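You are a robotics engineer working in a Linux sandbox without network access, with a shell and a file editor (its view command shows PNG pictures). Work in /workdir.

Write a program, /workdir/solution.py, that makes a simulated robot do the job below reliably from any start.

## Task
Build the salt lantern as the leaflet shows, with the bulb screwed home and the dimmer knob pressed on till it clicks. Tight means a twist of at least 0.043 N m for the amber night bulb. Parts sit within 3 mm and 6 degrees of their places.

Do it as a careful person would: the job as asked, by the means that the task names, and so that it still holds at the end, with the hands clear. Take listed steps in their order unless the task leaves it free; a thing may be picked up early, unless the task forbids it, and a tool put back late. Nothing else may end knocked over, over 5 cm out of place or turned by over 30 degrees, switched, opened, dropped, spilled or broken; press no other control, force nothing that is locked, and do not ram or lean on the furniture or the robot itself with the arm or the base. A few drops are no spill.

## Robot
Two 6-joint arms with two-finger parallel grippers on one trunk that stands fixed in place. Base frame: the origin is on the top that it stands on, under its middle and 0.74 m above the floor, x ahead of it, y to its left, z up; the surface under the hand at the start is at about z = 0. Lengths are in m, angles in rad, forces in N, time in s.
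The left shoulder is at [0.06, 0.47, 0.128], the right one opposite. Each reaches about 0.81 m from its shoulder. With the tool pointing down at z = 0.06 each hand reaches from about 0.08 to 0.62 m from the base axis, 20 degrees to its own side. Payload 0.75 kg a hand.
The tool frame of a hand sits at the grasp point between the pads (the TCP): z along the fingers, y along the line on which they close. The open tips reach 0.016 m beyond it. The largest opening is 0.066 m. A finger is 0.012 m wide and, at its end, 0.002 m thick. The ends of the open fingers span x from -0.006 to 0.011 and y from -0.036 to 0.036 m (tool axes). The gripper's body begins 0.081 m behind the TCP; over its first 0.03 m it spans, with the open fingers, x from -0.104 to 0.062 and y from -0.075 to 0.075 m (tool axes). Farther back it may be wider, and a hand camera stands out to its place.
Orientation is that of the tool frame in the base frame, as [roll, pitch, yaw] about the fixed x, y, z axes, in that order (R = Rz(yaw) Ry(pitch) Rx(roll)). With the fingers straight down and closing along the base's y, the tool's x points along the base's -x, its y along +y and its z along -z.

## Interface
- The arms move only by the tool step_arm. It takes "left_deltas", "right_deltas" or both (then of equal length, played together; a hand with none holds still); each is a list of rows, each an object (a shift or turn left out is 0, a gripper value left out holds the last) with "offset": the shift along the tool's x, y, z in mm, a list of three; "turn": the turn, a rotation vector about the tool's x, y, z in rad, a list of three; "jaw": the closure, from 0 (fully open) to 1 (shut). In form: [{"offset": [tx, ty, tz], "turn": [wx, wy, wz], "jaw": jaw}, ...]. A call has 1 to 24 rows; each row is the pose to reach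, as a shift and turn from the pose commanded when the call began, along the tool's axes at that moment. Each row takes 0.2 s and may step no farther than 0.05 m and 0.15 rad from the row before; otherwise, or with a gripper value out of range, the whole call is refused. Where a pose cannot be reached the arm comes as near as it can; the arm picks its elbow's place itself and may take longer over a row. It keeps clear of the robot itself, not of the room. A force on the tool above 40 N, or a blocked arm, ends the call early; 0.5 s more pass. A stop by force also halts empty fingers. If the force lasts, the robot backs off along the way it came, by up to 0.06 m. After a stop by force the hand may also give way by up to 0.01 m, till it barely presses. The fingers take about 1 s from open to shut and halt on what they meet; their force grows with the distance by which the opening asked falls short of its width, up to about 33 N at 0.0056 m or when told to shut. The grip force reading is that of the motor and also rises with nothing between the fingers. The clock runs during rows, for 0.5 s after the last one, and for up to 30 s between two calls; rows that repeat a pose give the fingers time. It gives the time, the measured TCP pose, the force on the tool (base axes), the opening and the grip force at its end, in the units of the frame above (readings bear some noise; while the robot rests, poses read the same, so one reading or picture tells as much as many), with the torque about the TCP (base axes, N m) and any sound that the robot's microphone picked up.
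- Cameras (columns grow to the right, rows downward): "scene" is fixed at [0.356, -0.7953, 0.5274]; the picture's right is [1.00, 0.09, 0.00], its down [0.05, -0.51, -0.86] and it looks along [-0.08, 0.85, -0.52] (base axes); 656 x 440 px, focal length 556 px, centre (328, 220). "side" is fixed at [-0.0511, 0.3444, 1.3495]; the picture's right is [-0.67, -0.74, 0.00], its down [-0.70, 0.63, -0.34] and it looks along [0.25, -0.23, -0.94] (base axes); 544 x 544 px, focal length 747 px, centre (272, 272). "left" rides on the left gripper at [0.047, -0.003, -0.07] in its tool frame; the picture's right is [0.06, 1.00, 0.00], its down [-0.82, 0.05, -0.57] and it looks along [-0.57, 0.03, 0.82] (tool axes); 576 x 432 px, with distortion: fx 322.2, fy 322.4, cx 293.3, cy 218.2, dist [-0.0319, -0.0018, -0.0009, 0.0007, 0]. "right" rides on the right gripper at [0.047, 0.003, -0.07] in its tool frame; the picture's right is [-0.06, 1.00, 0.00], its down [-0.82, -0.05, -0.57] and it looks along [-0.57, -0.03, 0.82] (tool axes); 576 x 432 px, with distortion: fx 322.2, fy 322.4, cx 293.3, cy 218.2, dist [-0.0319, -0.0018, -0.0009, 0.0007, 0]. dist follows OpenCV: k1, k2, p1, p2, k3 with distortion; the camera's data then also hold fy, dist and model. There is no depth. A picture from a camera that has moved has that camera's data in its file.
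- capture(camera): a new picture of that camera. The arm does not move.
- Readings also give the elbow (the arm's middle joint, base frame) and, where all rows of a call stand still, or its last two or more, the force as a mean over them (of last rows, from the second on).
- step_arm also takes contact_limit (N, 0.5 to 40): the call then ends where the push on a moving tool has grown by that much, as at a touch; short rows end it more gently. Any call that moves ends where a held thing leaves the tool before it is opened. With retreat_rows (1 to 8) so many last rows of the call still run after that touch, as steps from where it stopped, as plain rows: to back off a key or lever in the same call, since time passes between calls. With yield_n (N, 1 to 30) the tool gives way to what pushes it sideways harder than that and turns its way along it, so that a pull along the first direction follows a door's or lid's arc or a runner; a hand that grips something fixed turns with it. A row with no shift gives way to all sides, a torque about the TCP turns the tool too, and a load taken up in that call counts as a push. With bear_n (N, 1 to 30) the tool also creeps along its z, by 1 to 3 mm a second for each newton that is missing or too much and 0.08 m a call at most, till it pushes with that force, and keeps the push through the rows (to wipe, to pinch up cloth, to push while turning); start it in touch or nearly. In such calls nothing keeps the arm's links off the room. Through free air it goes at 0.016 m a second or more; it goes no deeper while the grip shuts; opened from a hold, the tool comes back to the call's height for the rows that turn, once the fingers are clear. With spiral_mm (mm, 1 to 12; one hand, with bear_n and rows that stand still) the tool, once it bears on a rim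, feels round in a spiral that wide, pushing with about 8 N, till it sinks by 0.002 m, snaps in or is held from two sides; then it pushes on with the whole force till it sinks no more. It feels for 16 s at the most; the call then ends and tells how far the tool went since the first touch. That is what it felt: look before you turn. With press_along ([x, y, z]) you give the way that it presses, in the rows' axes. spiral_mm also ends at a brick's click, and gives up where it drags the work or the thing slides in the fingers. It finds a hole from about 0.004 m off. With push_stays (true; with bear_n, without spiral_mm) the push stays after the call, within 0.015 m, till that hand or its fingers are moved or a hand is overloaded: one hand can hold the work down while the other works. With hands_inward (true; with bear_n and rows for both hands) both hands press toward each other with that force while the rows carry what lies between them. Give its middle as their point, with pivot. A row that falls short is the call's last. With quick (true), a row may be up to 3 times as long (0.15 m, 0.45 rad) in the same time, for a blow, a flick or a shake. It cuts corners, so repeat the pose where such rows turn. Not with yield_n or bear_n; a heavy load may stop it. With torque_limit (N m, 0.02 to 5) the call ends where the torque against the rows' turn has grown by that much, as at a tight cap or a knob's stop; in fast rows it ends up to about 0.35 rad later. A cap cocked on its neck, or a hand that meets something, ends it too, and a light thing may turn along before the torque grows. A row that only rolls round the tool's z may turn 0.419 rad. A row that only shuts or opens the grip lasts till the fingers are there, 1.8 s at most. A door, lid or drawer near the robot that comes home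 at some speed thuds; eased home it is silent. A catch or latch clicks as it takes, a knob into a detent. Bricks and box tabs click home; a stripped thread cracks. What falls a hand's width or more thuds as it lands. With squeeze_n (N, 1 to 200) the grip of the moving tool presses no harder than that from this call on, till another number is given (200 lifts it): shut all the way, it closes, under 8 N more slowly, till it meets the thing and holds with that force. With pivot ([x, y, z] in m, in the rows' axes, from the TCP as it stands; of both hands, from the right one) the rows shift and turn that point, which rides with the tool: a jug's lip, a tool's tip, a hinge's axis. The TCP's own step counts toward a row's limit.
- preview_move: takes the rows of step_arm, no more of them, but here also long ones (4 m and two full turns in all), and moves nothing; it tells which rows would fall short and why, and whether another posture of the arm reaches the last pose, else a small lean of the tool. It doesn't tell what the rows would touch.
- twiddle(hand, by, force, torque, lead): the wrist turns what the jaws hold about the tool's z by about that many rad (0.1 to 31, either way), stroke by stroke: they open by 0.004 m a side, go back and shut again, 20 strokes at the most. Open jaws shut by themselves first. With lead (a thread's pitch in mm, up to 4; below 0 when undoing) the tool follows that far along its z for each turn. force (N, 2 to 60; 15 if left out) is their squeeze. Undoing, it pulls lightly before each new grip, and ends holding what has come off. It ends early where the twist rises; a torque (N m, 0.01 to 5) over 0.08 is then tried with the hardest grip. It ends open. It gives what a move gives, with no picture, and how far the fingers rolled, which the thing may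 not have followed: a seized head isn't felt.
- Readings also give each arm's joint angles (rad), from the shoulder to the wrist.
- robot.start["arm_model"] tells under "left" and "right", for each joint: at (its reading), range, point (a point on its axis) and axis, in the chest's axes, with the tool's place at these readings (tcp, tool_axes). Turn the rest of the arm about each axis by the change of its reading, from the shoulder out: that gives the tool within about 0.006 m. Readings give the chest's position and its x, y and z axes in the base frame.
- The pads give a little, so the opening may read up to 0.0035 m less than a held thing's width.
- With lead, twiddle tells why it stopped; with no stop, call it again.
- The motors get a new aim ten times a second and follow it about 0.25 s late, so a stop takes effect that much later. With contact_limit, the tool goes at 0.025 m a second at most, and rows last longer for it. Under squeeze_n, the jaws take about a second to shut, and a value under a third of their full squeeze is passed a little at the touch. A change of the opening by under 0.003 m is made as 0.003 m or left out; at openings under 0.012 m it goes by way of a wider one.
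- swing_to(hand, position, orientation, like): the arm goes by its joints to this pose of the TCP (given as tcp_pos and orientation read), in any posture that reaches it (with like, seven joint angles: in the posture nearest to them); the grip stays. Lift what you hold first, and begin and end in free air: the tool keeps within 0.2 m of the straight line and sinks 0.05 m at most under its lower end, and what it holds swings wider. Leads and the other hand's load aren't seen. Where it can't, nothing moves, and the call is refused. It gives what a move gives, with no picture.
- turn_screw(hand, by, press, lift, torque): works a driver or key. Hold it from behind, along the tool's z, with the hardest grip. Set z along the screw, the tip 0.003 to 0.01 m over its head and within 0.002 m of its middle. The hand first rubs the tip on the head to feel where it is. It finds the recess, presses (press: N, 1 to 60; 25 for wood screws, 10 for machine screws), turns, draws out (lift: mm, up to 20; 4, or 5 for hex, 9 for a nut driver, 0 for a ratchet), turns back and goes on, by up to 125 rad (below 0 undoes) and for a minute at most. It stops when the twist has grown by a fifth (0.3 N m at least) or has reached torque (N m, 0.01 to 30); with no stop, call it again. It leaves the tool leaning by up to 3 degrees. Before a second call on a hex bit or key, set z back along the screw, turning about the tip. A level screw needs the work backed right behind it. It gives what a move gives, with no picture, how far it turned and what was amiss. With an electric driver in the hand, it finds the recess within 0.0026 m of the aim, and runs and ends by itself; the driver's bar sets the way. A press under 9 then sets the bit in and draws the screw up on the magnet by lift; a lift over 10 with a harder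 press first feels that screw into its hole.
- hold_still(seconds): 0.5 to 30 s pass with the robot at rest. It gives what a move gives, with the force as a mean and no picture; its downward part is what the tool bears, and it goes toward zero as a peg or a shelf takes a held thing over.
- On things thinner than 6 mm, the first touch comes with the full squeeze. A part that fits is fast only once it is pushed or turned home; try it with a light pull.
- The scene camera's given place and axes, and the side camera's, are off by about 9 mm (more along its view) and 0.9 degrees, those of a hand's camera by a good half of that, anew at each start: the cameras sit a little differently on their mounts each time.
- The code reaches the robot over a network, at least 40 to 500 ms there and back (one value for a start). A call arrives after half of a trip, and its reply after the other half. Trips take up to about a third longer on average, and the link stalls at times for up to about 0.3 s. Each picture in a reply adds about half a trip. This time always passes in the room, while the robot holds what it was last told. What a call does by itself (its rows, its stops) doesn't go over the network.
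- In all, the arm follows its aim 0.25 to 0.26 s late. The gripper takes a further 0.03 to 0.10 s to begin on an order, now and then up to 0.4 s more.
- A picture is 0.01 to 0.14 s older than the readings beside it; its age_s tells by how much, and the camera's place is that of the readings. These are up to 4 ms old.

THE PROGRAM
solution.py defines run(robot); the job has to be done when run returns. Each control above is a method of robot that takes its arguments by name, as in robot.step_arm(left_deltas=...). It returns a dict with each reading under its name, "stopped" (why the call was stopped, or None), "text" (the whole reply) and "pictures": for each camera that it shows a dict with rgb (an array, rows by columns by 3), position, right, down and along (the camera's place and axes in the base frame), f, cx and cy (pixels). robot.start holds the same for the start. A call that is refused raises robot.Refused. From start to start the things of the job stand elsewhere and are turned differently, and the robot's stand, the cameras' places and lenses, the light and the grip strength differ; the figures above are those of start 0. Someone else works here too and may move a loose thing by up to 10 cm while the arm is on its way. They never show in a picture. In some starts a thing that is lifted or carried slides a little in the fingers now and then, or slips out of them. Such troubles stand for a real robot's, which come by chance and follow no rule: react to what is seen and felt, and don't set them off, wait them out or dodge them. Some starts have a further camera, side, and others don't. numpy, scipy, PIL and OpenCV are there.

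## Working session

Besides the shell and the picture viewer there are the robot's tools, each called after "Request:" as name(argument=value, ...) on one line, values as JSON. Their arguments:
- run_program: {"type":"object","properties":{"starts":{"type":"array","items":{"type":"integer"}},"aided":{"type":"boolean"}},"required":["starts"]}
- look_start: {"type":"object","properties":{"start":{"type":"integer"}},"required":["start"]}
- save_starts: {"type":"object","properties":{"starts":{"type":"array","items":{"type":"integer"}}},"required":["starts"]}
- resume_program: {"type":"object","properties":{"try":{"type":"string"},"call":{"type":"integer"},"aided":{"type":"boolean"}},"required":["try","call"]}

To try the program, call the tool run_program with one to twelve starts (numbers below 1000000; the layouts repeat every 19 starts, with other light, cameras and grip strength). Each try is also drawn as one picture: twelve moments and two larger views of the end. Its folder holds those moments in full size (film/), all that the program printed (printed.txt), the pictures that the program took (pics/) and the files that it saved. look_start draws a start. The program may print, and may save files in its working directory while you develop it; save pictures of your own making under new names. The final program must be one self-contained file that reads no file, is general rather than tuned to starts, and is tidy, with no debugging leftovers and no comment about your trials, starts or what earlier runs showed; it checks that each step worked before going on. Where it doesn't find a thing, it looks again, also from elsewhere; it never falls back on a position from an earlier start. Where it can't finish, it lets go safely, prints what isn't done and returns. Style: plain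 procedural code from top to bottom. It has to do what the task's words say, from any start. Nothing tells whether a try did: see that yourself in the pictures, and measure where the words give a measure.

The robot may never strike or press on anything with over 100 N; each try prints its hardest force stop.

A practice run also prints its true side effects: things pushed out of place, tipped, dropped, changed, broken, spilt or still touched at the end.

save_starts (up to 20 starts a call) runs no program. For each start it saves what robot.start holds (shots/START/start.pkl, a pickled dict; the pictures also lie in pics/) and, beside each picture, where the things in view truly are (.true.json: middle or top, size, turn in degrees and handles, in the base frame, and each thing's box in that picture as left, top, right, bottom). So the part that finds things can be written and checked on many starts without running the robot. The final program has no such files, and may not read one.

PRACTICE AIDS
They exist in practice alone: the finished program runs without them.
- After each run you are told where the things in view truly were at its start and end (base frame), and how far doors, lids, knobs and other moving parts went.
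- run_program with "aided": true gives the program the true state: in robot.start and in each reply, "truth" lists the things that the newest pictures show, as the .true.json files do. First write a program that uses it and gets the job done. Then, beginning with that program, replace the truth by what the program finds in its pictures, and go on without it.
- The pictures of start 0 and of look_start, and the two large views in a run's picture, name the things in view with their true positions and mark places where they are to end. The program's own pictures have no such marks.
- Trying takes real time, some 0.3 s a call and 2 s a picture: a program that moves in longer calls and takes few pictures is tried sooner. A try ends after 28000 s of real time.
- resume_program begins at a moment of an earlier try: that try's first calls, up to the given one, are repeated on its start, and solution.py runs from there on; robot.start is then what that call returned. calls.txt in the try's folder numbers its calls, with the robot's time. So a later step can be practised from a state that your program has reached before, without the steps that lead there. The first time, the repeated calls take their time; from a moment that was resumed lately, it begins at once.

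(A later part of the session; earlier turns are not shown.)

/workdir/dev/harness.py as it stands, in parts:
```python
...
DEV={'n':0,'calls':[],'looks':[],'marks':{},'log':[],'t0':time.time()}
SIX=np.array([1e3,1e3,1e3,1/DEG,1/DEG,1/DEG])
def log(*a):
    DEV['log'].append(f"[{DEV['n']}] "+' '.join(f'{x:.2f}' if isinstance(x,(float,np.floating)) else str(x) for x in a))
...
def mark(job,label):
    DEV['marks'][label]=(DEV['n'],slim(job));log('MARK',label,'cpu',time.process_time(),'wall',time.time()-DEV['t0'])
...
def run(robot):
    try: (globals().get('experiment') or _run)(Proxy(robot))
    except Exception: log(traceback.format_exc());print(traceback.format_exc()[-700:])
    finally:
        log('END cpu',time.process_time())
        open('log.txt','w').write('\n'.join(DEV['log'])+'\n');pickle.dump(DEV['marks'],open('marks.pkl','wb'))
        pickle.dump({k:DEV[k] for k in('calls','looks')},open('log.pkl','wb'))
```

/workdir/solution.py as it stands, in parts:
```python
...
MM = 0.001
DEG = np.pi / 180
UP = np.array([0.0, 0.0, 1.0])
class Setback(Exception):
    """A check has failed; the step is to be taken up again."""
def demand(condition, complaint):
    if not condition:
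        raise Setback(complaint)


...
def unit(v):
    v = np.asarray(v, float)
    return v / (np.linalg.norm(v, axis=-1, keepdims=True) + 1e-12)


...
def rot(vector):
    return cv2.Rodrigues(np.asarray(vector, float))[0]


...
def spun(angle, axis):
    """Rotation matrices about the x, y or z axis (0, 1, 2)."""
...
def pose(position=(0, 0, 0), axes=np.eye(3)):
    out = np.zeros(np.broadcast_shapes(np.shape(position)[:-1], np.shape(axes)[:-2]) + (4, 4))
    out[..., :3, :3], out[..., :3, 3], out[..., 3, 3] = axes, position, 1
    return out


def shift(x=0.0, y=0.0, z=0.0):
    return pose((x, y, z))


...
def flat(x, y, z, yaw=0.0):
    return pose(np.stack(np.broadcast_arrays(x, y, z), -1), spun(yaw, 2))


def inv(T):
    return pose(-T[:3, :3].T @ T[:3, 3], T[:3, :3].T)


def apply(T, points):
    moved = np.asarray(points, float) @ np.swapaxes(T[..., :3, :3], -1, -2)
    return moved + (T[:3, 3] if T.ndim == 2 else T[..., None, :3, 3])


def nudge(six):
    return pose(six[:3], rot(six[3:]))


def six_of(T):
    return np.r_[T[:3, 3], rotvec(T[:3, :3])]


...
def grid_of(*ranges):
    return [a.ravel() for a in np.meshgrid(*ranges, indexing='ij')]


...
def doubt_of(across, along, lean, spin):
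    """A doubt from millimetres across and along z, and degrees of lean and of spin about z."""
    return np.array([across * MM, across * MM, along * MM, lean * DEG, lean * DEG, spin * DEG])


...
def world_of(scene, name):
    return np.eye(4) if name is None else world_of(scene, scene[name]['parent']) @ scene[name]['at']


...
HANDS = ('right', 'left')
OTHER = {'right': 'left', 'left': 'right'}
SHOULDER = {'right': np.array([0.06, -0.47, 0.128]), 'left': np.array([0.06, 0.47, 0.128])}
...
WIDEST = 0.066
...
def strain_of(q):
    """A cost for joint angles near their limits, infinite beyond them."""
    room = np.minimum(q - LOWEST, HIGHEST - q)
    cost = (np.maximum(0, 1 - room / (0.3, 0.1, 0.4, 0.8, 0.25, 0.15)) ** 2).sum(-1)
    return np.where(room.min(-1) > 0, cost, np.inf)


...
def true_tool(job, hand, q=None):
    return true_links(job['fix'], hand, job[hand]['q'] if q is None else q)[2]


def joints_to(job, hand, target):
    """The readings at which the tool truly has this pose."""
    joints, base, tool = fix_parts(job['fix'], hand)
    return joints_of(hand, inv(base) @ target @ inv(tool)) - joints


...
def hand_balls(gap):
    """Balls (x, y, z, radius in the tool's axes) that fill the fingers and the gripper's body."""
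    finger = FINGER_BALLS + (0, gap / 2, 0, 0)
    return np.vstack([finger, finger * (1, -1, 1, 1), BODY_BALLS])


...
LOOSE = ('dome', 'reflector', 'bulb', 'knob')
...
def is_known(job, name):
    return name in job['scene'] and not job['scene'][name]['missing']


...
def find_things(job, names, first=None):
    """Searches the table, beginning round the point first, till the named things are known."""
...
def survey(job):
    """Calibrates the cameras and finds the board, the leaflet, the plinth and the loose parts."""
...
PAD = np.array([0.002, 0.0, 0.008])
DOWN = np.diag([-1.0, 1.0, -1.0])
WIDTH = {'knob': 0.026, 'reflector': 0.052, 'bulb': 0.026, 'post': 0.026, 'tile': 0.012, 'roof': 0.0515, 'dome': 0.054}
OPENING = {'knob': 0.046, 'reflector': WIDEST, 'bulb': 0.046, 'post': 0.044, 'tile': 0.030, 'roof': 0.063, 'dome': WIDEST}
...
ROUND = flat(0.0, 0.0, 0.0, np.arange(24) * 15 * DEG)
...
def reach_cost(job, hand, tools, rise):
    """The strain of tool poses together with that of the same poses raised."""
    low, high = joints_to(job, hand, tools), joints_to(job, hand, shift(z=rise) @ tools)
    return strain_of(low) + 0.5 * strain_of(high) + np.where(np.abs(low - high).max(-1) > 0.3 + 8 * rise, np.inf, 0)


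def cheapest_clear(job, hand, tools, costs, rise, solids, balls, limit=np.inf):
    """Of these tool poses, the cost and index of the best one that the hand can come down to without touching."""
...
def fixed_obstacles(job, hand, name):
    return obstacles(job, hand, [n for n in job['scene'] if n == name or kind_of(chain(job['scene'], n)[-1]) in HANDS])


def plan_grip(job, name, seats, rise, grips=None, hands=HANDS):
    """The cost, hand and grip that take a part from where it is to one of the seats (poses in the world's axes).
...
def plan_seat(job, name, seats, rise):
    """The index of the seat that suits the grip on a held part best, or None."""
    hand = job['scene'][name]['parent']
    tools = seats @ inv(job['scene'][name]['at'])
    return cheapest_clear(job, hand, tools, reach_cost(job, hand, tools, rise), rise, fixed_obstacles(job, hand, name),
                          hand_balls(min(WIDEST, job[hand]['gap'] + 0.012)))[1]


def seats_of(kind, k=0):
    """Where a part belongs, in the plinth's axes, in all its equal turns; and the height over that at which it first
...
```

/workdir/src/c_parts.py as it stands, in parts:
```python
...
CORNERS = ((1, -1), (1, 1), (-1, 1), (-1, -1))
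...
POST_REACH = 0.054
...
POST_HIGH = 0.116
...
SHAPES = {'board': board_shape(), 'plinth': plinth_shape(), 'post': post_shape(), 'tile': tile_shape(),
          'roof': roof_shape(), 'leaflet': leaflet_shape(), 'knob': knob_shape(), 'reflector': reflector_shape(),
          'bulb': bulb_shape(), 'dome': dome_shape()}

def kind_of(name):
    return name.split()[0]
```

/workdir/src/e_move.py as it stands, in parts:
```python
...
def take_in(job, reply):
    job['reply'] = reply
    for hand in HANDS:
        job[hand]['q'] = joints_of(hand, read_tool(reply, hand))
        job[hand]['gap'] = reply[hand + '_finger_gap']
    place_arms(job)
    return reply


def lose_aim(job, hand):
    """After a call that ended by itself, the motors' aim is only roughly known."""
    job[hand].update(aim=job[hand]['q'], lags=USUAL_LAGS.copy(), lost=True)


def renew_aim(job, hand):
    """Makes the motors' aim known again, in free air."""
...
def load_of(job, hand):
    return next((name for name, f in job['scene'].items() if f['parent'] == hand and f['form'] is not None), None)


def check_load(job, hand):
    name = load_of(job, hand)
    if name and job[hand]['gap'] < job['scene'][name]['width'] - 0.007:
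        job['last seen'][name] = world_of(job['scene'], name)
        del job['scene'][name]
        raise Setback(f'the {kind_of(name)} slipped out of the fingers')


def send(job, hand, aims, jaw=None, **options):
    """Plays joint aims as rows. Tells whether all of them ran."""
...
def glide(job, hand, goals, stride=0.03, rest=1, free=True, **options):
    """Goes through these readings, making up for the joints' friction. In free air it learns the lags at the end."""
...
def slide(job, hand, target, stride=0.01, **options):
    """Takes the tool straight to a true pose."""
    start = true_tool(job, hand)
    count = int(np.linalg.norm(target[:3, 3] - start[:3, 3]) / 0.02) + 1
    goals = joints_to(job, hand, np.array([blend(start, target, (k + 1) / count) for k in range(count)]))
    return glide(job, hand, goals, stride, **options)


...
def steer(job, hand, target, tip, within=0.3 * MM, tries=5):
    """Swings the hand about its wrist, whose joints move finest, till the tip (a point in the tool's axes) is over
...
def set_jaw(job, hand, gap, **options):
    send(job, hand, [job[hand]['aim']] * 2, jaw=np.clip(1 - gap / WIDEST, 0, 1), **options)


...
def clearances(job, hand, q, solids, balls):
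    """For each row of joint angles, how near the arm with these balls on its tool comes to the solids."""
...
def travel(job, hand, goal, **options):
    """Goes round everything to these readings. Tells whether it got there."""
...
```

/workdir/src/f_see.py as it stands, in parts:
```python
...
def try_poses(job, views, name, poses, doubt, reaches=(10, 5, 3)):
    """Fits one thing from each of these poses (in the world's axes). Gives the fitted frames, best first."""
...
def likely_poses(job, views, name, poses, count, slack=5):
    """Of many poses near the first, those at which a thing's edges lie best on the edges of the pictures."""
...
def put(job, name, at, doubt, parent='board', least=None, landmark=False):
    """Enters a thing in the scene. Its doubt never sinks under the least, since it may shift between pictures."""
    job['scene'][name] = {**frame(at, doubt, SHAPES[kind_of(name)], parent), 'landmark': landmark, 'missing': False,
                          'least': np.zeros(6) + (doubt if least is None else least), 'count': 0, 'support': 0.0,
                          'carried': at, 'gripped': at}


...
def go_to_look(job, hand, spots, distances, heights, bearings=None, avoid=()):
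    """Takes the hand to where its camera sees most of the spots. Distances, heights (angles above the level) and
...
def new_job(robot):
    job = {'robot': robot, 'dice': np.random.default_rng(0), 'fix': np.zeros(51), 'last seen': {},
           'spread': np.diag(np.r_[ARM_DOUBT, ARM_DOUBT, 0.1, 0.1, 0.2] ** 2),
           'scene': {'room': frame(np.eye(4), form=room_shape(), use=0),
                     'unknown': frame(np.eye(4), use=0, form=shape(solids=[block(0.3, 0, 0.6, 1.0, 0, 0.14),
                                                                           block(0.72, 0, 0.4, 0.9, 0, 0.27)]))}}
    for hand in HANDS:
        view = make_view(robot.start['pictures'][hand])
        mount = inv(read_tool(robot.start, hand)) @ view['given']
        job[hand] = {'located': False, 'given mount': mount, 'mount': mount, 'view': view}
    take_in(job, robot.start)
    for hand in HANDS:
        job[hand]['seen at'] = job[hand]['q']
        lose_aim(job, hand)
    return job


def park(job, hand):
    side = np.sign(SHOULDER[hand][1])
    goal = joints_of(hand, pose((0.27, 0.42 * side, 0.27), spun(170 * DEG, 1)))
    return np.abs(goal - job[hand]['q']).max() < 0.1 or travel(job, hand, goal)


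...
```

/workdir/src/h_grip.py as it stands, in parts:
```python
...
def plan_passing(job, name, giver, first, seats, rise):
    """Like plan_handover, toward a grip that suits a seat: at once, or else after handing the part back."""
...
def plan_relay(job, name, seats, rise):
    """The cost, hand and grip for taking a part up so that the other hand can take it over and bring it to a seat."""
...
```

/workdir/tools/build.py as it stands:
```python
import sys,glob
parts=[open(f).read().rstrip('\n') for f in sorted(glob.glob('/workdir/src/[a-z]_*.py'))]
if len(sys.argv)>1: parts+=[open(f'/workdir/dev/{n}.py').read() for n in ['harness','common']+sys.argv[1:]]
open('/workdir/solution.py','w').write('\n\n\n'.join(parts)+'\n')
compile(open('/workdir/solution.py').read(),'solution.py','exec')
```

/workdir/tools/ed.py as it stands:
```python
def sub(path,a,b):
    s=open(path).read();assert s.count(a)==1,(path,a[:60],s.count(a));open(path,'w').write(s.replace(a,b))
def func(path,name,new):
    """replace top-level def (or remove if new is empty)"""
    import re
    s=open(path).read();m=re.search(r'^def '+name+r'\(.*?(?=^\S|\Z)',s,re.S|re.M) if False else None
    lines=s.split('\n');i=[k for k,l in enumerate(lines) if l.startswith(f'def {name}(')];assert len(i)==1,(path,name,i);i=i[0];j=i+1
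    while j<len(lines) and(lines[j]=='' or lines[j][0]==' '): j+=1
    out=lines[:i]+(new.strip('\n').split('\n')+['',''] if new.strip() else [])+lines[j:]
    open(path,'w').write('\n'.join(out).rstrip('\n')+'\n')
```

```bash
cd /workdir; cat > src/i_handle.py <<'E'
# ---------------------------------------------------------------- taking

SQUEEZE = {'bulb': 15}


def find_close(job, views, name):
    """Finds a part that is a few millimetres from where it was thought to be."""
    f, kind = job['scene'][name], kind_of(name)
    at = world_of(job['scene'], name)
    aloft = f['least'][2] > 2 * MM
    steps = np.r_[0, np.arange(-10.5, 11, 1.5) if aloft else np.arange(-21, 22, 1.5)] * MM
    yaws = np.r_[0, np.arange(-40, 41, 5)] if kind == 'bulb' else np.r_[0, np.arange(-9, 10, 1.5)] * (kind not in LOOSE)
    x, y, z, yaw = grid_of(steps, steps, steps if aloft else [0.0], [0.0] if aloft or not yaws.any() else yaws * DEG)
    middle = apply(at, SHAPES[kind]['solids'][0, :3])
    poses = likely_poses(job, views, name, pose(middle) @ flat(x, y, z, yaw) @ pose(-middle) @ at, 5)
    best = try_poses(job, views, name, [at, *poses], np.maximum(f['doubt'], (f['least'] > 0) * doubt_of(2, 1, 1, 1)), (6, 3))[0]
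    if best['support'] > 0.6 and best['count'] > 25:
        f.update(at=best['at'], guess=best['at'], missing=False, support=best['support'])


def eye_up(job, name, *hands):
    """Looks at a thing, and makes sure that it is where it was or close by."""
    views = look(job, *hands)
    f = job['scene'][name]
    if f['support'] < 0.72 and f['count'] > (60 if name == 'plinth' else 11):
        find_close(job, views, name)
        demand(not f['missing'], f'the {kind_of(name)} is not where it was')


def depth_of(kind, hold):
    """How far the part reaches back between the fingers, from their tips."""
    solids = SHAPES[kind]['solids']
    rims = np.vstack([solids[:, :3] + solids[:, 3:6] * corner for corner in np.column_stack(grid_of(*[(-1, 1)] * 3))])
    return float(np.clip(0.016 - apply(inv(hold), rims)[:, 2].min(), 0.015, 0.06))


def draw_back(job, hand, gap, distance, upward=0.0):
    """Opens the fingers and draws the hand back along them."""
    set_jaw(job, hand, min(WIDEST, gap))
    tool = true_tool(job, hand)
    slide(job, hand, pose(distance * unit(upward * UP - tool[:3, 2])) @ tool, 0.006)


def pick_up(job, name, hand, hold):
    """Takes a part with this grip (in its own axes)."""
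    scene, kind = job['scene'], kind_of(name)
    back = depth_of(kind, hold) + 0.012
    set_jaw(job, hand, OPENING[kind])
    demand(travel(job, hand, joints_to(job, hand, world_of(scene, name) @ hold @ shift(z=-back - 0.018))),
           f'there is no way to the {kind}')
    eye_up(job, name, hand)
    for _ in range(2):
        slide(job, hand, world_of(scene, name) @ hold @ shift(z=-back), 0.004)
        eye_up(job, name, hand)
        target = world_of(scene, name) @ hold
        if np.linalg.norm(apply(inv(target), true_tool(job, hand)[:3, 3])[:2]) < 0.004:
            break
    arrived = glide(job, hand, joints_to(job, hand, np.array([target @ shift(z=-d) for d in (back - 0.008, back / 2, 0)])),
                    0.004, free=False)
    off = apply(inv(true_tool(job, hand)) @ target, PAD) - PAD
    if arrived and np.linalg.norm(off) < 0.007:
        set_jaw(job, hand, 0.0, squeeze_n=SQUEEZE.get(kind, 200))
        send(job, hand, [job[hand]['aim']] * 3)
        if abs(job[hand]['gap'] + 0.0015 - WIDTH[kind]) < 0.004:
            put(job, name, pose(off * (1, 0, 1)) @ inv(hold), 0.0, hand)
            scene[name]['width'] = job[hand]['gap']
            return
    draw_back(job, hand, OPENING[kind], back)
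    raise Setback(f'the fingers did not get hold of the {kind}')


def lift(job, hand, rise, stride=0.006):
    return slide(job, hand, shift(z=rise) @ true_tool(job, hand), stride)


def held_at(job, name):
    f = job['scene'][name]
    return true_tool(job, f['parent']) @ f['carried']


def hand_over(job, name, seats, rise):
    """Passes a held part to the other hand, for a grip that suits one of the seats."""
    scene, kind = job['scene'], kind_of(name)
    held = scene[name]
    giver, taker = held['parent'], OTHER[held['parent']]
    _, tool, hold = plan_passing(job, name, giver, inv(held['at']), seats, rise)
    demand(tool is not None and park(job, taker) and travel(job, giver, joints_to(job, giver, tool)),
           f'the {kind} cannot be handed over')
    look(job, giver)
    put(job, name, inv(scene['board']['at']) @ held_at(job, name), doubt_of(2.5, 2.5, 1.5, 0 if kind in LOOSE else 1.5))
    try:
        pick_up(job, name, taker, hold)
    except Setback:
        scene[name] = held
        raise
    draw_back(job, giver, OPENING[kind], depth_of(kind, inv(held['at'])) + 0.035)
    look(job, taker)
    park(job, giver)


# ---------------------------------------------------------------- placing
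# For each kind: the depths under the rim that its foot is brought to on its way in, and the depth that proves it in.

ENTRY = {'knob': ((-2, 2, 6), 2.5), 'reflector': ((-2, 3, 8), 4), 'bulb': ((-2, 2, 6), 2.5), 'post': ((-1, 6, 10), 6.5),
         'tile': ((-2, 3, 8), 4), 'roof': ((-2, 3, 8), 4), 'dome': ((-2, 2, 5), 2.5)}
ASIDES = MM * np.array([(0, 0), (0, 0), (1, 0), (-1, 0), (0, 1), (0, -1)])


def joints_for(job, name, poses):
    """The readings at which the held part has these poses, in the plinth's axes."""
    f = job['scene'][name]
    return joints_to(job, f['parent'], world_of(job['scene'], 'plinth') @ np.array(poses) @ inv(f['carried']))


def carry(job, name, poses, stride=0.0015, **options):
    return glide(job, job['scene'][name]['parent'], joints_for(job, name, poses), stride, **options)


def off_seat(job, name, seat):
    """Where the held part is, in its seat's axes."""
    return six_of(inv(world_of(job['scene'], 'plinth') @ seat) @ held_at(job, name))


def rim_of(kind):
    """Points, in a part's axes, around where it first meets what takes it."""
    half = {'tile': (0.008, 0.046), 'roof': (0.074, 0.074), 'reflector': (0.027, 0.027), 'dome': (0.027, 0.027)}.get(kind, (0.015, 0.015))
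    return np.array([(a * half[0], b * half[1], z) for a, b in CORNERS for z in (0.0, 0.008)])


def watch(job, name, spots):
    """Brings the free hand's camera to see the spots from across the line of sight of the working hand's."""
    hand = job['scene'][name]['parent']
    sight = spots.mean(0) - world_of(job['scene'], hand + ' eye')[:3, 3]
    angles = np.array((30, 45, 60, 120, 135, 150) if kind_of(name) == 'tile' else (30, 50, 70, 90, 110, 130, 150))
    avoid = job['watched from'].setdefault(name, [])
    go_to_look(job, OTHER[hand], spots, (0.20, 0.24, 0.29), np.array([30, 38, 22, 48]) * DEG,
               np.arctan2(sight[1], sight[0]) + np.r_[angles, -angles] * DEG, avoid)
    avoid.append(world_of(job['scene'], OTHER[hand] + ' eye')[:3, 3])


def way_in(kind, toward, depths):
    """A part's poses, in its seat's axes, with its lowest point at these depths (mm) under the rim that takes it.
    It leans toward the shoulder and rights itself as it sinks, which keeps every joint moving one way. A post goes in
    corner first and is drawn into that corner of its hole."""
    depths, entry = np.array(depths, float), seats_of(kind)[1]
    if kind == 'post':
        corner = np.sign(toward) * (1, 1, 0)
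        lean = np.interp(depths, (-24, -1, 6, 11, 14), (20, 14, 9.5, 3, 0)) * DEG
        inside = np.interp(depths, (-1, 6, 10, 14), (4, -3, -2, 0.6)) * MM
        return np.array([pose((0.0136 - u) * corner + (entry - d * MM) * UP, rot(a * unit(np.cross(UP, corner))))
                         @ pose(-0.013 * corner) for d, a, u in zip(depths, lean, inside)])
    axis = spun(30 * DEG, 2) @ unit(np.cross(UP, toward))
    return np.array([pose((entry - d * MM) * UP, rot((ENTRY[kind][0][-1] - d) * 0.2 * DEG * axis)) for d in depths])


def depth_in(job, name, seat):
    """How far the held part is under the rim: a post with its lowest corner, a tile and the roof with their highest."""
    kind = kind_of(name)
    half = {'post': (0.013, 0.013), 'tile': (0, 0.043), 'roof': (POST_REACH, POST_REACH)}.get(kind, (0, 0))
    heights = apply(nudge(off_seat(job, name, seat)), np.c_[np.array(CORNERS) * half, np.zeros(4)])[:, 2]
    return seats_of(kind)[1] - (heights.min() if kind == 'post' else heights.max())


def choose_lean(job, name, seat):
    """The way, in the seat's axes, that the part is best leant on its way in."""
    hand, kind = job['scene'][name]['parent'], kind_of(name)
    toward = unit(apply(inv(world_of(job['scene'], 'plinth') @ seat), SHOULDER[hand]) * (1, 1, 0))
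    solids, balls = fixed_obstacles(job, hand, name), hand_balls(job[hand]['gap'])
    options = []
    for angle in (0, 45, -45, 90, -90, 135, -135, 180):
        q = joints_for(job, name, seat @ way_in(kind, spun(angle * DEG, 2) @ toward, (-20, -8, 3, ENTRY[kind][0][-1])))
        room = clearances(job, hand, q, solids, balls).min()
        options.append((min(strain_of(q).max(), 50) + abs(angle) / 60 + 4 * max(0, 1 - room / 0.009) ** 2, angle))
    return spun(min(options)[1] * DEG, 2) @ toward


def on_posts(job, kind, seat):
    """A tile's or the roof's seat, moved to where the tops of its posts really are."""
    if kind not in ('tile', 'roof'):
        return seat
    tops = np.array([[apply(at, POST_HIGH * UP)[:2] @ (1, 1j) for at in (seats_of('post', k)[0][0], job['scene'][name]['at'])]
                     for (other, k), name in job['built'].items() if other == 'post'])
    meant, real = tops[np.abs(tops[:, 0] - seat[:2, 3] @ (1, 1j)) < 0.08].T
    yaw = np.angle(((real - real.mean()) * (meant - meant.mean()).conj()).sum())
    return flat(real.mean().real, real.mean().imag, 0.0, yaw) @ shift(-meant.mean().real, -meant.mean().imag) @ seat


def enter(job, name, seat, toward, aside):
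    """Tries once to bring the held part's foot into its seat; tells whether it went in."""
    f, kind = job['scene'][name], kind_of(name)
    hand, (depths, enough) = f['parent'], ENTRY[kind]
    for _ in range(3):
        hover = on_posts(job, kind, seat) @ shift(*aside) @ way_in(kind, toward, (-20, -8))
        carry(job, name, hover[:1], 0.006)
        carry(job, name, hover[1:])
        eye_up(job, 'plinth', hand, OTHER[hand])
        demand(not f['missing'], f'the {kind} is not seen in the hand')
        goal = on_posts(job, kind, seat) @ shift(*aside)
        off = off_seat(job, name, goal @ way_in(kind, toward, [-8])[0])
        if np.linalg.norm(off[:2]) < (0.004 if kind == 'post' else 0.002) and abs(off[2]) < 0.005 and np.linalg.norm(off[3:]) < 2.5 * DEG:
            break
    demand(np.linalg.norm(off[:3]) < 0.008, f'the {kind} cannot be brought over its place')
    carry(job, name, goal @ way_in(kind, toward, depths), free=False, rest=2)
    look(job, hand, OTHER[hand])
    return not f['missing'] and depth_in(job, name, seat) > enough * MM


def lower(job, name, seat):
    """Lowers the entered part, upright, on to its seat; tells whether it got there."""
    start = off_seat(job, name, seat)[2]
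    if start > 0.016:
        heights = np.linspace(start, 0.008, int(start / 0.02) + 2)[1:]
        if not carry(job, name, [seat @ shift(z=z) for z in heights], 0.003, free=False, contact_limit=16):
            return False
    return carry(job, name, [seat @ shift(z=-0.001)], 0.002, free=False, rest=2)


def draw_out(job, name, seat):
    """Lifts the held part clear of the rim."""
    hand = job['scene'][name]['parent']
    lift(job, hand, max(0, seats_of(kind_of(name))[1] - off_seat(job, name, seat)[2]) + 0.012, 0.003)
    if job[hand]['lost']:
        lift(job, hand, 0.02)
        renew_aim(job, hand)


def insert(job, name, seat):
    """Brings the held part into its seat, and keeps hold of it."""
    scene, kind = job['scene'], kind_of(name)
    hand, entry = scene[name]['parent'], seats_of(kind)[1]
    toward = choose_lean(job, name, seat)
    park(job, OTHER[hand])
    demand(travel(job, hand, joints_for(job, name, seat @ way_in(kind, toward, [-22]))[0]), f'there is no way to carry the {kind}')
    watch(job, name, apply(world_of(scene, 'plinth') @ seat @ shift(z=entry + MM), rim_of(kind)))
    for aside in ASIDES:
        if enter(job, name, seat, toward, aside):
            if kind == 'bulb':
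                return
            if lower(job, name, on_posts(job, kind, seat)):
                look(job, hand, OTHER[hand])
                if off_seat(job, name, seat)[2] < (0.005 if kind != 'tile' else 0.008):
                    return
        draw_out(job, name, seat)
        demand(plan_seat(job, name, world_of(scene, 'plinth') @ seat[None], entry + 0.012)[1] is not None,
               f'the {kind} has swung in the fingers')
    raise Setback(f'the {kind} does not go in')


def let_go(job, name, at, parent='plinth'):
    """Leaves the held part at this pose."""
    f, kind = job['scene'][name], kind_of(name)
    put(job, name, at, doubt_of(1, 2, 1, 0 if kind in LOOSE else 1), parent, doubt_of(0.4, 0.4, 0.3, 0.3))
    draw_back(job, f['parent'], WIDTH[kind] + 0.014, depth_of(kind, inv(f['at'])) + 0.015, 1.0)
E
cat > src/j_steps.py <<'E'
# ---------------------------------------------------------------- the steps

COUNT = {'knob': 1, 'reflector': 1, 'bulb': 1, 'post': 4, 'tile': 4, 'roof': 1, 'dome': 1}
TIP = np.array([0.0025, 0.0, 0.016])
TIGHT = 0.065


def open_seats(job, kind):
    return [k for k in range(COUNT[kind]) if (kind, k) not in job['built']]


def world_seats(job, kind, k):
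    """A seat's equal poses in the world's axes, and the height from which a part is brought down to it."""
    seats, entry = seats_of(kind, k)
    return world_of(job['scene'], 'plinth') @ seats, entry + 0.012


def unbuild(job, name):
    """Takes a part for loose again, where it is."""
    scene = job['scene']
    job['built'] = {seat: other for seat, other in job['built'].items() if other != name}
    missing = scene[name]['missing']
    put(job, name, inv(scene['board']['at']) @ world_of(scene, name), doubt_of(2, 2, 2, 0 if name in LOOSE else 2))
    scene[name]['missing'] = missing


def take_part(job, kind):
    """Takes up the next part: for the open seat that is hardest to reach, the one that suits it best."""
    names = [name for name in PARTS if kind_of(name) == kind and name not in job['built'].values()]
    if kind in LOOSE:
        find_again(job, kind)
    plans = [min([(*plan_grip(job, name, *world_seats(job, kind, k)), name, k) for name in names], key=lambda plan: plan[0])
             for k in open_seats(job, kind)]
    cost, hand, hold, name, k = max(plans, key=lambda plan: plan[0])
    if cost > 6:
        cost, hand, hold = min((cost, hand, hold), plan_relay(job, name, *world_seats(job, kind, k)), key=lambda plan: plan[0])
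    demand(hand, f'the {kind} lies where the hands cannot take it')
    park(job, OTHER[hand])
    pick_up(job, name, hand, hold)
    job['meant for'] = k
    lift(job, hand, 0.03)
    look(job, hand)
    return name


def find_again(job, name):
    """Looks at a loose part before it is taken, and searches for it if it is gone."""
    scene = job['scene']
    last = world_of(scene, name)[:3, 3] if name in scene else job['last seen'][name][:3, 3]
    if name == 'bulb' and name in scene:
        scene[name]['missing'] = True
    demand(is_known(job, name) or find_things(job, [name], last), f'the {name} is not to be found')


def seat_for(job, name):
    """The number and pose of an open seat that the held part can be brought to with the present grip, or None."""
    kind = kind_of(name)
    if kind == 'bulb' and job['scene'][name]['at'][2, 2] > -np.cos(12 * DEG):
        return None
    options = [(*plan_seat(job, name, *world_seats(job, kind, k)), k) for k in open_seats(job, kind)]
    cost, i, k = min(options, key=lambda option: option[0] - 3 * (option[2] == job['meant for']))
    return (k, seats_of(kind, k)[0][i]) if cost < 7 else None


def screw_home(job, hand):
    """Turns the bulb, whose cap is in the socket, till it is tight."""
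    park(job, OTHER[hand])
    for _ in range(4):
        reply = take_in(job, job['robot'].twiddle(hand=hand, by=12, force=15, torque=TIGHT, lead=2.8))
        lose_aim(job, hand)
        if 'twist' in reply['text']:
            return True
    return False


def build_in(job, kind):
    """Brings one part of this kind to its seat."""
    scene = job['scene']
    name = load_of(job, 'left') or load_of(job, 'right') or take_part(job, kind)
    for _ in range(3):
        if not seat_for(job, name):
            hand_over(job, name, *world_seats(job, kind, job['meant for']))
    demand(seat_for(job, name), f'no grip was found that suits the {kind}')
    (k, seat), hand = seat_for(job, name), scene[name]['parent']
    insert(job, name, seat)
    tight = kind != 'bulb' or screw_home(job, hand)
    let_go(job, name, seat)
    job['built'][kind, k] = name
    look(job, hand, OTHER[hand])
    off = six_of(inv(seat) @ scene[name]['at'])
    if not tight or scene[name]['missing'] or np.linalg.norm(off[:3]) > 0.005 or np.linalg.norm(off[3:5]) > 6 * DEG:
        unbuild(job, name)
        raise Setback(f'the {kind} is not home')


def press_knob(job):
    """Presses the knob with the shut fingertips, ever harder, till it clicks."""
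    scene = job['scene']
    tilts = np.repeat([0, -12, 12, -24, 24], len(ROUND)) * DEG
    aims = np.tile(ROUND, (5, 1, 1)) @ pose(axes=DOWN @ spun(tilts, 1)) @ pose(-TIP)
    tools, options = pose(apply(world_of(scene, 'knob'), 0.016 * UP)) @ aims, []
    for hand in HANDS:
        costs = reach_cost(job, hand, tools, 0.03) + 8 * tilts ** 2 + 0.3 * np.abs(joints_to(job, hand, tools) - job[hand]['q']).sum(1)
        options.append((*cheapest_clear(job, hand, tools, costs, 0.03, fixed_obstacles(job, hand, 'knob'), hand_balls(0.0)), hand))
    _, i, hand = min(options, key=lambda option: option[0])
    set_jaw(job, hand, 0.0, squeeze_n=200)
    demand(i is not None and park(job, OTHER[hand]) and travel(job, hand, joints_to(job, hand, shift(z=0.02) @ tools[i])),
           'there is no way to the knob')
    eye_up(job, 'knob', hand)
    target = pose(apply(world_of(scene, 'knob'), 0.016 * UP)) @ aims[i]
    slide(job, hand, shift(z=0.004) @ target, 0.004)
    steer(job, hand, target, TIP)
    slide(job, hand, shift(z=-0.002) @ target, 0.0015, free=False)
    for _ in range(8):
        if job['clicked'] or job['reply'][hand + '_force'][2] > 31 or not bear_down(job, hand, 5, TIP):
            break
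    lift(job, hand, 0.03)
    if not job['clicked']:
        unbuild(job, 'knob')
        raise Setback('the knob did not click')


def whats_left(job):
    """The steps that are not done, in the leaflet's order."""
    steps = [kind for kind in COUNT for _ in open_seats(job, kind)]
    return ['click'] * (('knob', 0) in job['built'] and not job['clicked']) + steps


def do_step(job, step):
    if not is_known(job, 'plinth'):
        demand(find_things(job, ['plinth'], world_of(job['scene'], 'plinth')[:3, 3]), 'the plinth is not to be found')
    if step == 'click':
        press_knob(job)
    else:
        build_in(job, step)


def run(robot):
    job = new_job(robot)
    if not survey(job):
        print('Not done: the kit was not found; nothing has been touched.')
        return
    setbacks = 0
    while whats_left(job) and setbacks < 6:
        try:
            do_step(job, whats_left(job)[0])
            setbacks = 0
        except Setback as setback:
            print(f'Setback: {setback}.')
            setbacks += 1
    for hand in HANDS:
        park(job, hand)
    print('Not done: ' + ', '.join(whats_left(job)) + '.' if whats_left(job) else 'The lantern is built.')
E
python3 - <<'E'
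import sys;sys.path.insert(0,'tools')
from ed import *
sub('src/f_see.py',"'last seen': {},","'last seen': {}, 'built': {},\n           'watched from': {}, 'meant for': 0, 'clicked': False,")
sub('src/e_move.py',"    job['reply'] = reply\n","    job['reply'] = reply\n    job['clicked'] |= ('knob', 0) in job['built'] and 'snap' in reply['text']\n")
sub('src/e_move.py',"        check_load(job, hand)\n        if reply","        for each in HANDS:\n            check_load(job, each)\n        if reply")
sub('src/c_parts.py',"def kind_of(name):","PARTS = ['knob', 'reflector', 'bulb', 'roof', 'dome'] + [f'{kind} {k}' for kind in ('post', 'tile') for k in range(4)]\n\n\ndef kind_of(name):")
E
cat > dev/common.py <<'E'
def state(job,hand):
    r=job['reply']
    return f"F {np.array(r.get(hand+'_mean force',r[hand+'_force']))} gap {job[hand]['gap']*1e3:.1f}"
def tilt_of(G): return np.degrees(np.arctan2(np.hypot(G[0,2],G[1,2]),-G[2,2]))*np.sign(G[2,0])
def slip_of(f): return six_of(pose(-PAD)@f['at']@inv(f['gripped'])@pose(PAD))*SIX
def wrapped(fn):
    old=globals()[fn.__name__]
    return lambda *a,**kw:fn(old,*a,**kw)
def spy(fn): globals()[fn.__name__]=wrapped(fn);return globals()[fn.__name__]
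@spy
def look(old,job,*hands):
    v=old(job,*hands);name=load_of(job,hands[0])
    if job['located']: DEV['log'].pop()
    if name:
        f=job['scene'][name];log('   look  off',off_seat(job,name,DEV['aimed'])*SIX if 'aimed' in DEV and len(hands)>1 else '','slip',slip_of(f),f"{f['support']:.2f}/{f['count']}")
    return v
@spy
def carry(old,job,name,poses,*a,**kw):
    r=old(job,name,poses,*a,**kw);DEV['aimed']=poses[-1]
    log('   carry off',off_seat(job,name,poses[-1])*SIX,state(job,job['scene'][name]['parent']));return r
@spy
def enter(old,job,name,seat,toward,aside):
    ok=old(job,name,seat,toward,aside);log('ENTER',name,ok,depth_in(job,name,seat)*1e3);return ok
@spy
def pick_up(old,job,name,hand,hold):
    log('PICK',name,hand,f'tilt {tilt_of(hold):.0f} z {apply(hold,PAD)[2]*1e3:.0f}');old(job,name,hand,hold)
    log('   got',six_of(job['scene'][name]['at']@hold)[:3]*1e3,state(job,hand))
@spy
def eye_up(old,job,name,*hands):
    a=world_of(job['scene'],name)
    try: old(job,name,*hands)
    finally:
        f=job['scene'][name];d=six_of(inv(a)@world_of(job['scene'],name))*SIX
        if name!='plinth' or f['support']<.72: log('   eye',name,d,f"{f['support']:.2f}/{f['count']}")
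@spy
def insert(old,job,name,seat):
    mark(job,name+' held');old(job,name,seat);mark(job,name+' in')
@spy
def bear_down(old,job,hand,*a):
    r=old(job,hand,*a);log('   press',state(job,hand));return r
@spy
def do_step(old,job,step):
    DEV['steps']=DEV.get('steps',0)+1;mark(job,f"step {DEV['steps']}");before=set(job['built'].values())
    if step==DEV.get('stop'): raise SystemExit
    try: old(job,step)
    except Setback as e: log('SETBACK',step,e);raise
    for (kind,k),n in job['built'].items():
        if n not in before: f=job['scene'][n];log('BUILT',n,k,min((six_of(inv(s)@f['at'])*SIX for s in seats_of(kind,k)[0]),key=lambda d:abs(d[5])),f"{f['support']:.2f}/{f['count']}")
def go_on(job,limit=4):
    n=0
    while whats_left(job) and n<limit:
        try: do_step(job,whats_left(job)[0]);n=0
        except Setback as e: print('Setback:',e);n+=1
E
sed -i "s/    except Exception: log(traceback.format_exc())/    except SystemExit: pass\n    except Exception: log(traceback.format_exc())/" dev/harness.py
cat > dev/e7.py <<'E'
DEV['stop']='post'
def screw_home(job,hand):
    seat=DEV['aimed']
    for k in range(3):
        bear_down(job,hand,3,TIP);log('depth',off_seat(job,'bulb',seat)*SIX)
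    look(job,hand,OTHER[hand]);say_truth('bulb');mark(job,'pushed')
    park(job,OTHER[hand])
    for _ in range(3):
        z=true_tool(job,hand)[2,3]
        reply=take_in(job,job['robot'].twiddle(hand=hand,by=8,force=15,torque=TIGHT,lead=2.8));log('tw',(true_tool(job,hand)[2,3]-z)*1e3,state(job,hand),job[hand]['q'].round(2).tolist(),reply['text'][-500:])
        job['robot'].capture(camera='scene');say_truth('bulb');lose_aim(job,hand)
    return True
E
cat >> dev/harness.py <<'E'
def say_truth(word):
    log('   truth',[(t['centre'],t['yaw'],t['tilt']) for t in DEV.get('truth',[]) if word in t['name']])
E
grep -c "def say_truth" dev/harness.py; python3 tools/build.py e7; python3 -m pyflakes solution.py 2>/dev/null | head
```

```text
1
```

Request:
run_program(starts=[0,3,5], aided=true)

```text
start 0: the program ran to its end; ended at 235 s after 99 calls; force stops 0; side effects: none; picture: runs/019_start0/film.png
truly, at the start (base frame, m): lantern plinth middle [0.332, 0.027, 0.034], turned -90.0 degrees; brass reflector middle [0.2, -0.252, 0.011], turned 133.0 degrees; grooved post middle [0.364, -0.124, 0.069], turned -90.0 degrees; grooved post middle [0.363, -0.194, 0.069], turned -90.0 degrees; grooved post middle [0.434, -0.124, 0.069], turned -90.0 degrees; grooved post middle [0.433, -0.194, 0.069], turned -90.0 degrees; salt tile middle [0.276, 0.202, 0.056], turned -90.0 degrees; salt tile middle [0.326, 0.202, 0.056], turned -90.0 degrees; salt tile middle [0.376, 0.201, 0.056], turned -90.0 degrees; salt tile middle [0.426, 0.201, 0.056], turned -90.0 degrees; lantern roof middle [0.332, 0.362, 0.026], turned -90.0 degrees; salt dome middle [0.24, -0.346, 0.027], turned 77.0 degrees; amber night bulb middle [0.383, -0.273, 0.019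], turned 68.0 degrees; brass dimmer knob middle [0.458, -0.324, 0.014], turned 37.0 degrees; project board middle [0.35, 0.026, 0.011], turned -90.0 degrees; lantern leaflet middle [0.614, 0.08, 0.133], turned -92.0 degrees
truly, at the end (base frame, m): lantern plinth middle [0.332, 0.027, 0.034], turned -90.0 degrees; brass reflector middle [0.2, -0.252, 0.011], turned 133.0 degrees; grooved post middle [0.364, -0.124, 0.069], turned -90.0 degrees; grooved post middle [0.363, -0.194, 0.069], turned -90.0 degrees; grooved post middle [0.434, -0.124, 0.069], turned -90.0 degrees; grooved post middle [0.433, -0.194, 0.069], turned -90.0 degrees; salt tile middle [0.276, 0.202, 0.056], turned -90.0 degrees; salt tile middle [0.326, 0.202, 0.056], turned -90.0 degrees; salt tile middle [0.376, 0.201, 0.056], turned -90.0 degrees; salt tile middle [0.426, 0.201, 0.056], turned -90.0 degrees; lantern roof middle [0.332, 0.362, 0.026], turned -90.0 degrees; salt dome middle [0.24, -0.346, 0.027], turned 77.0 degrees; amber night bulb middle [0.24, -0.425, 0.251], turned 163.0 degrees; brass dimmer knob middle [0.385, -0.32, 0.014], turned 33.0 degrees
Setback: the knob is not where it was.
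Setback: the knob is not seen in the hand.
Setback: the knob is not seen in the hand.
Setback: the knob is not seen in the hand.
Setback: the knob is not seen in the hand.
Setback: the knob is not seen in the hand.
Not done: knob, reflector, bulb, post, post, post, post, tile, tile, tile, tile, roof, dome.

start 3: the program ran to its end; ended at 697 s after 290 calls; force stops 0; side effects: none; picture: runs/019_start3/film.png
truly, at the start (base frame, m): lantern plinth middle [0.325, 0.108, 0.034], turned -100.0 degrees; brass reflector middle [0.241, -0.134, 0.012], turned 18.0 degrees; grooved post middle [0.373, -0.054, 0.069], turned -90.0 degrees; grooved post middle [0.373, -0.124, 0.069], turned -90.0 degrees; grooved post middle [0.443, -0.054, 0.069], turned -90.0 degrees; grooved post middle [0.443, -0.124, 0.069], turned -90.0 degrees; salt tile middle [0.283, 0.271, 0.056], turned -90.0 degrees; salt tile middle [0.333, 0.271, 0.056], turned -90.0 degrees; salt tile middle [0.383, 0.271, 0.056], turned -90.0 degrees; salt tile middle [0.433, 0.271, 0.056], turned -90.0 degrees; lantern roof middle [0.339, 0.431, 0.026], turned -90.0 degrees; salt dome middle [0.239, -0.249, 0.027], turned -99.0 degrees; amber night bulb middle [0.383, -0.314, 0.019], turned 155.0 degrees; brass dimmer knob middle [0.204, -0.02, 0.008], turned -113.0 degrees; project board middle [0.358, 0.096, 0.011], turned -90.0 degrees; lantern leaflet middle [0.611, 0.1, 0.133], turned -90.0 degrees
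truly, at the end (base frame, m): lantern plinth middle [0.324, 0.108, 0.034], turned -100.0 degrees; brass reflector middle [0.343, 0.105, 0.042], turned 67.0 degrees; grooved post middle [0.373, -0.054, 0.069], turned -90.0 degrees; grooved post middle [0.373, -0.124, 0.069], turned -90.0 degrees; grooved post middle [0.443, -0.054, 0.069], turned -90.0 degrees; grooved post middle [0.443, -0.124, 0.069], turned -90.0 degrees; salt tile middle [0.283, 0.271, 0.056], turned -90.0 degrees; salt tile middle [0.333, 0.271, 0.056], turned -90.0 degrees; salt tile middle [0.383, 0.271, 0.056], turned -90.0 degrees; salt tile middle [0.433, 0.271, 0.056], turned -90.0 degrees; lantern roof middle [0.339, 0.431, 0.026], turned -90.0 degrees; salt dome middle [0.239, -0.249, 0.027], turned -99.0 degrees; amber night bulb middle [0.342, 0.105, 0.078], turned 24.0 degrees; brass dimmer knob middle [0.248, 0.122, 0.044], turned -149.0 degrees; project board middle [0.358, 0.096, 0.011], turned -90.0 degrees; lantern leaflet middle [0.611, 0.1, 0.133], turned -90.0 degrees
Setback: the knob has swung in the fingers.
Setback: no grip was found that suits the knob.
Setback: the reflector is not where it was.

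start 5: the program ran to its end; ended at 137 s after 59 calls; force stops 0; side effects: lan knob is still touched; picture: runs/019_start5/film.png
truly, at the start (base frame, m): lantern plinth middle [0.315, -0.011, 0.034], turned 96.0 degrees; brass reflector middle [0.134, -0.241, 0.009], turned 23.0 degrees; grooved post middle [0.311, -0.141, 0.069], turned -91.0 degrees; grooved post middle [0.31, -0.211, 0.069], turned -91.0 degrees; grooved post middle [0.381, -0.142, 0.069], turned -91.0 degrees; grooved post middle [0.38, -0.212, 0.069], turned -91.0 degrees; salt tile middle [0.225, 0.185, 0.056], turned -91.0 degrees; salt tile middle [0.275, 0.184, 0.056], turned -91.0 degrees; salt tile middle [0.325, 0.184, 0.056], turned -91.0 degrees; salt tile middle [0.375, 0.183, 0.056], turned -91.0 degrees; lantern roof middle [0.283, 0.344, 0.026], turned -91.0 degrees; salt dome middle [0.193, -0.357, 0.027], turned -139.0 degrees; amber night bulb middle [0.314, -0.299, 0.019], turned -86.0 degrees; brass dimmer knob middle [0.342, -0.362, 0.014], turned -178.0 degrees; project board middle [0.298, 0.009, 0.011], turned -91.0 degrees; lantern leaflet middle [0.566, 0.035, 0.133], turned -90.0 degrees
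truly, at the end (base frame, m): lantern plinth middle [0.315, -0.011, 0.034], turned 96.0 degrees; brass reflector middle [0.134, -0.241, 0.009], turned 23.0 degrees; grooved post middle [0.311, -0.141, 0.069], turned -91.0 degrees; grooved post middle [0.31, -0.211, 0.069], turned -91.0 degrees; grooved post middle [0.381, -0.142, 0.069], turned -91.0 degrees; grooved post middle [0.38, -0.212, 0.069], turned -91.0 degrees; salt tile middle [0.225, 0.185, 0.056], turned -91.0 degrees; salt tile middle [0.275, 0.184, 0.056], turned -91.0 degrees; salt tile middle [0.325, 0.184, 0.056], turned -91.0 degrees; salt tile middle [0.375, 0.183, 0.056], turned -91.0 degrees; lantern roof middle [0.283, 0.344, 0.026], turned -91.0 degrees; salt dome middle [0.193, -0.357, 0.027], turned -139.0 degrees; amber night bulb middle [0.328, -0.303, 0.019], turned -17.0 degrees; brass dimmer knob middle [0.267, 0.421, 0.273], turned 71.0 degrees; project board middle [0.298, 0.009, 0.011], turned -91.0 degrees; lantern leaflet middle [0.566, 0.035, 0.133], turned -90.0 degrees
Setback: the knob cannot be handed over.
Setback: the knob cannot be handed over.
Setback: the knob cannot be handed over.
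Setback: the knob cannot be handed over.
Setback: the knob cannot be handed over.
Setback: the knob cannot be handed over.
Not done: knob, reflector, bulb, post, post, post, post, tile, tile, tile, tile, roof, dome.
```

```bash
cd /workdir; grep -v MARK runs/019_start0/log.txt | cut -c1-330
```

```text
[34] PICK knob right tilt 0 z 11
[38] look ('right',) [False] board:0.97/32 reflector:0.61/64 bulb:0.63/78 knob:0.00/73
[38]    eye knob [0. 0. 0. 0. 0. 0.] 0.00/73
[38] SETBACK knob the knob is not where it was
[40] PICK knob right tilt 20 z 11
[43]    eye knob [ 0.  -2.8 -0.1  0.2 -0.3  0. ] 0.64/39
[45]    eye knob [ 0.   0.6  0.   0.  -0.2 -0. ] 0.50/40
[48]    got [-2.   0.   0.3] F [-1.1 -0.7 -0. ] gap 23.1
[50]    look  off  slip [-0. -0.  0.  0.  0.  0.] 0.02/44
[55]    carry off [-0.2  0.8 -1.5  0.   0.3 -0.2] F [-0.8 -5.3 -0.3] gap 22.9
[56]    carry off [ 0.1 -0.1  0.2  0.1  0.2 -0.2] F [-0.2 -4.5 -0.6] gap 22.9
[58]    look  off [ 0.4 -1.1  0.  -0.   0.1 -0.1] slip [-0. -0.  0.  0.  0.  0.] 0.17/70
[58] SETBACK knob the knob is not seen in the hand
[64]    carry off [-1.  -0.1  2.  -0.  -0.1 -0.1] F [-0.6 -0.6 -0.8] gap 22.9
[65]    carry off [-0.1 -0.  -2.3 -0.1  0.1  0.3] F [-0.6 -4.4 -0.3] gap 22.9
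[67]    look  off [ 0.4 -1.4 -2.4 -0.  -0.   0.2] slip [-0. -0.  0.  0.  0.  0.] 0.13/47
[67] SETBACK knob the knob is not seen in the hand
[74]    carry off [-0.  -0.2 -1.7 -0.2 -0.1 -0.1] F [-0.9 -5.6 -0.8] gap 22.9
[75]    carry off [-0.3 -0.2 -1.1 -0.1  0.1  0.2] F [-1.1 -5.3 -1.1] gap 22.9
[77]    look  off [ 0.5 -1.8 -1.4  0.   0.1  0.2] slip [-0. -0.  0.  0.  0.  0.] 0.16/44
[77] SETBACK knob the knob is not seen in the hand
[83]    carry off [-0.9 -1.3 -1.3 -0.2  0.   0. ] F [-1.7 -5.1  0.4] gap 22.6
[84]    carry off [-0.8  0.3 -0.5 -0.1  0.1 -0.1] F [-1.6 -5.7 -1.3] gap 22.6
[86]    look  off [-0.2 -1.2 -0.6  0.   0.  -0.1] slip [-0. -0.  0.  0.  0.  0.] 0.15/68
[86] SETBACK knob the knob is not seen in the hand
[92]    carry off [ 0.2 -0.1 -1.4 -0.1  0.2 -0.1] F [ 0.8  1.7 -0.7] gap 22.6
[93]    carry off [-0.8  0.1 -0.4  0.   0.   0.1] F [-0.9 -5.2 -0.1] gap 22.6
[95]    look  off [-0.4 -1.6 -0.2  0.1 -0.   0.1] slip [-0. -0.  0.  0.  0.  0.] 0.11/46
[95] SETBACK knob the knob is not seen in the hand
[99] END cpu 22.82
```

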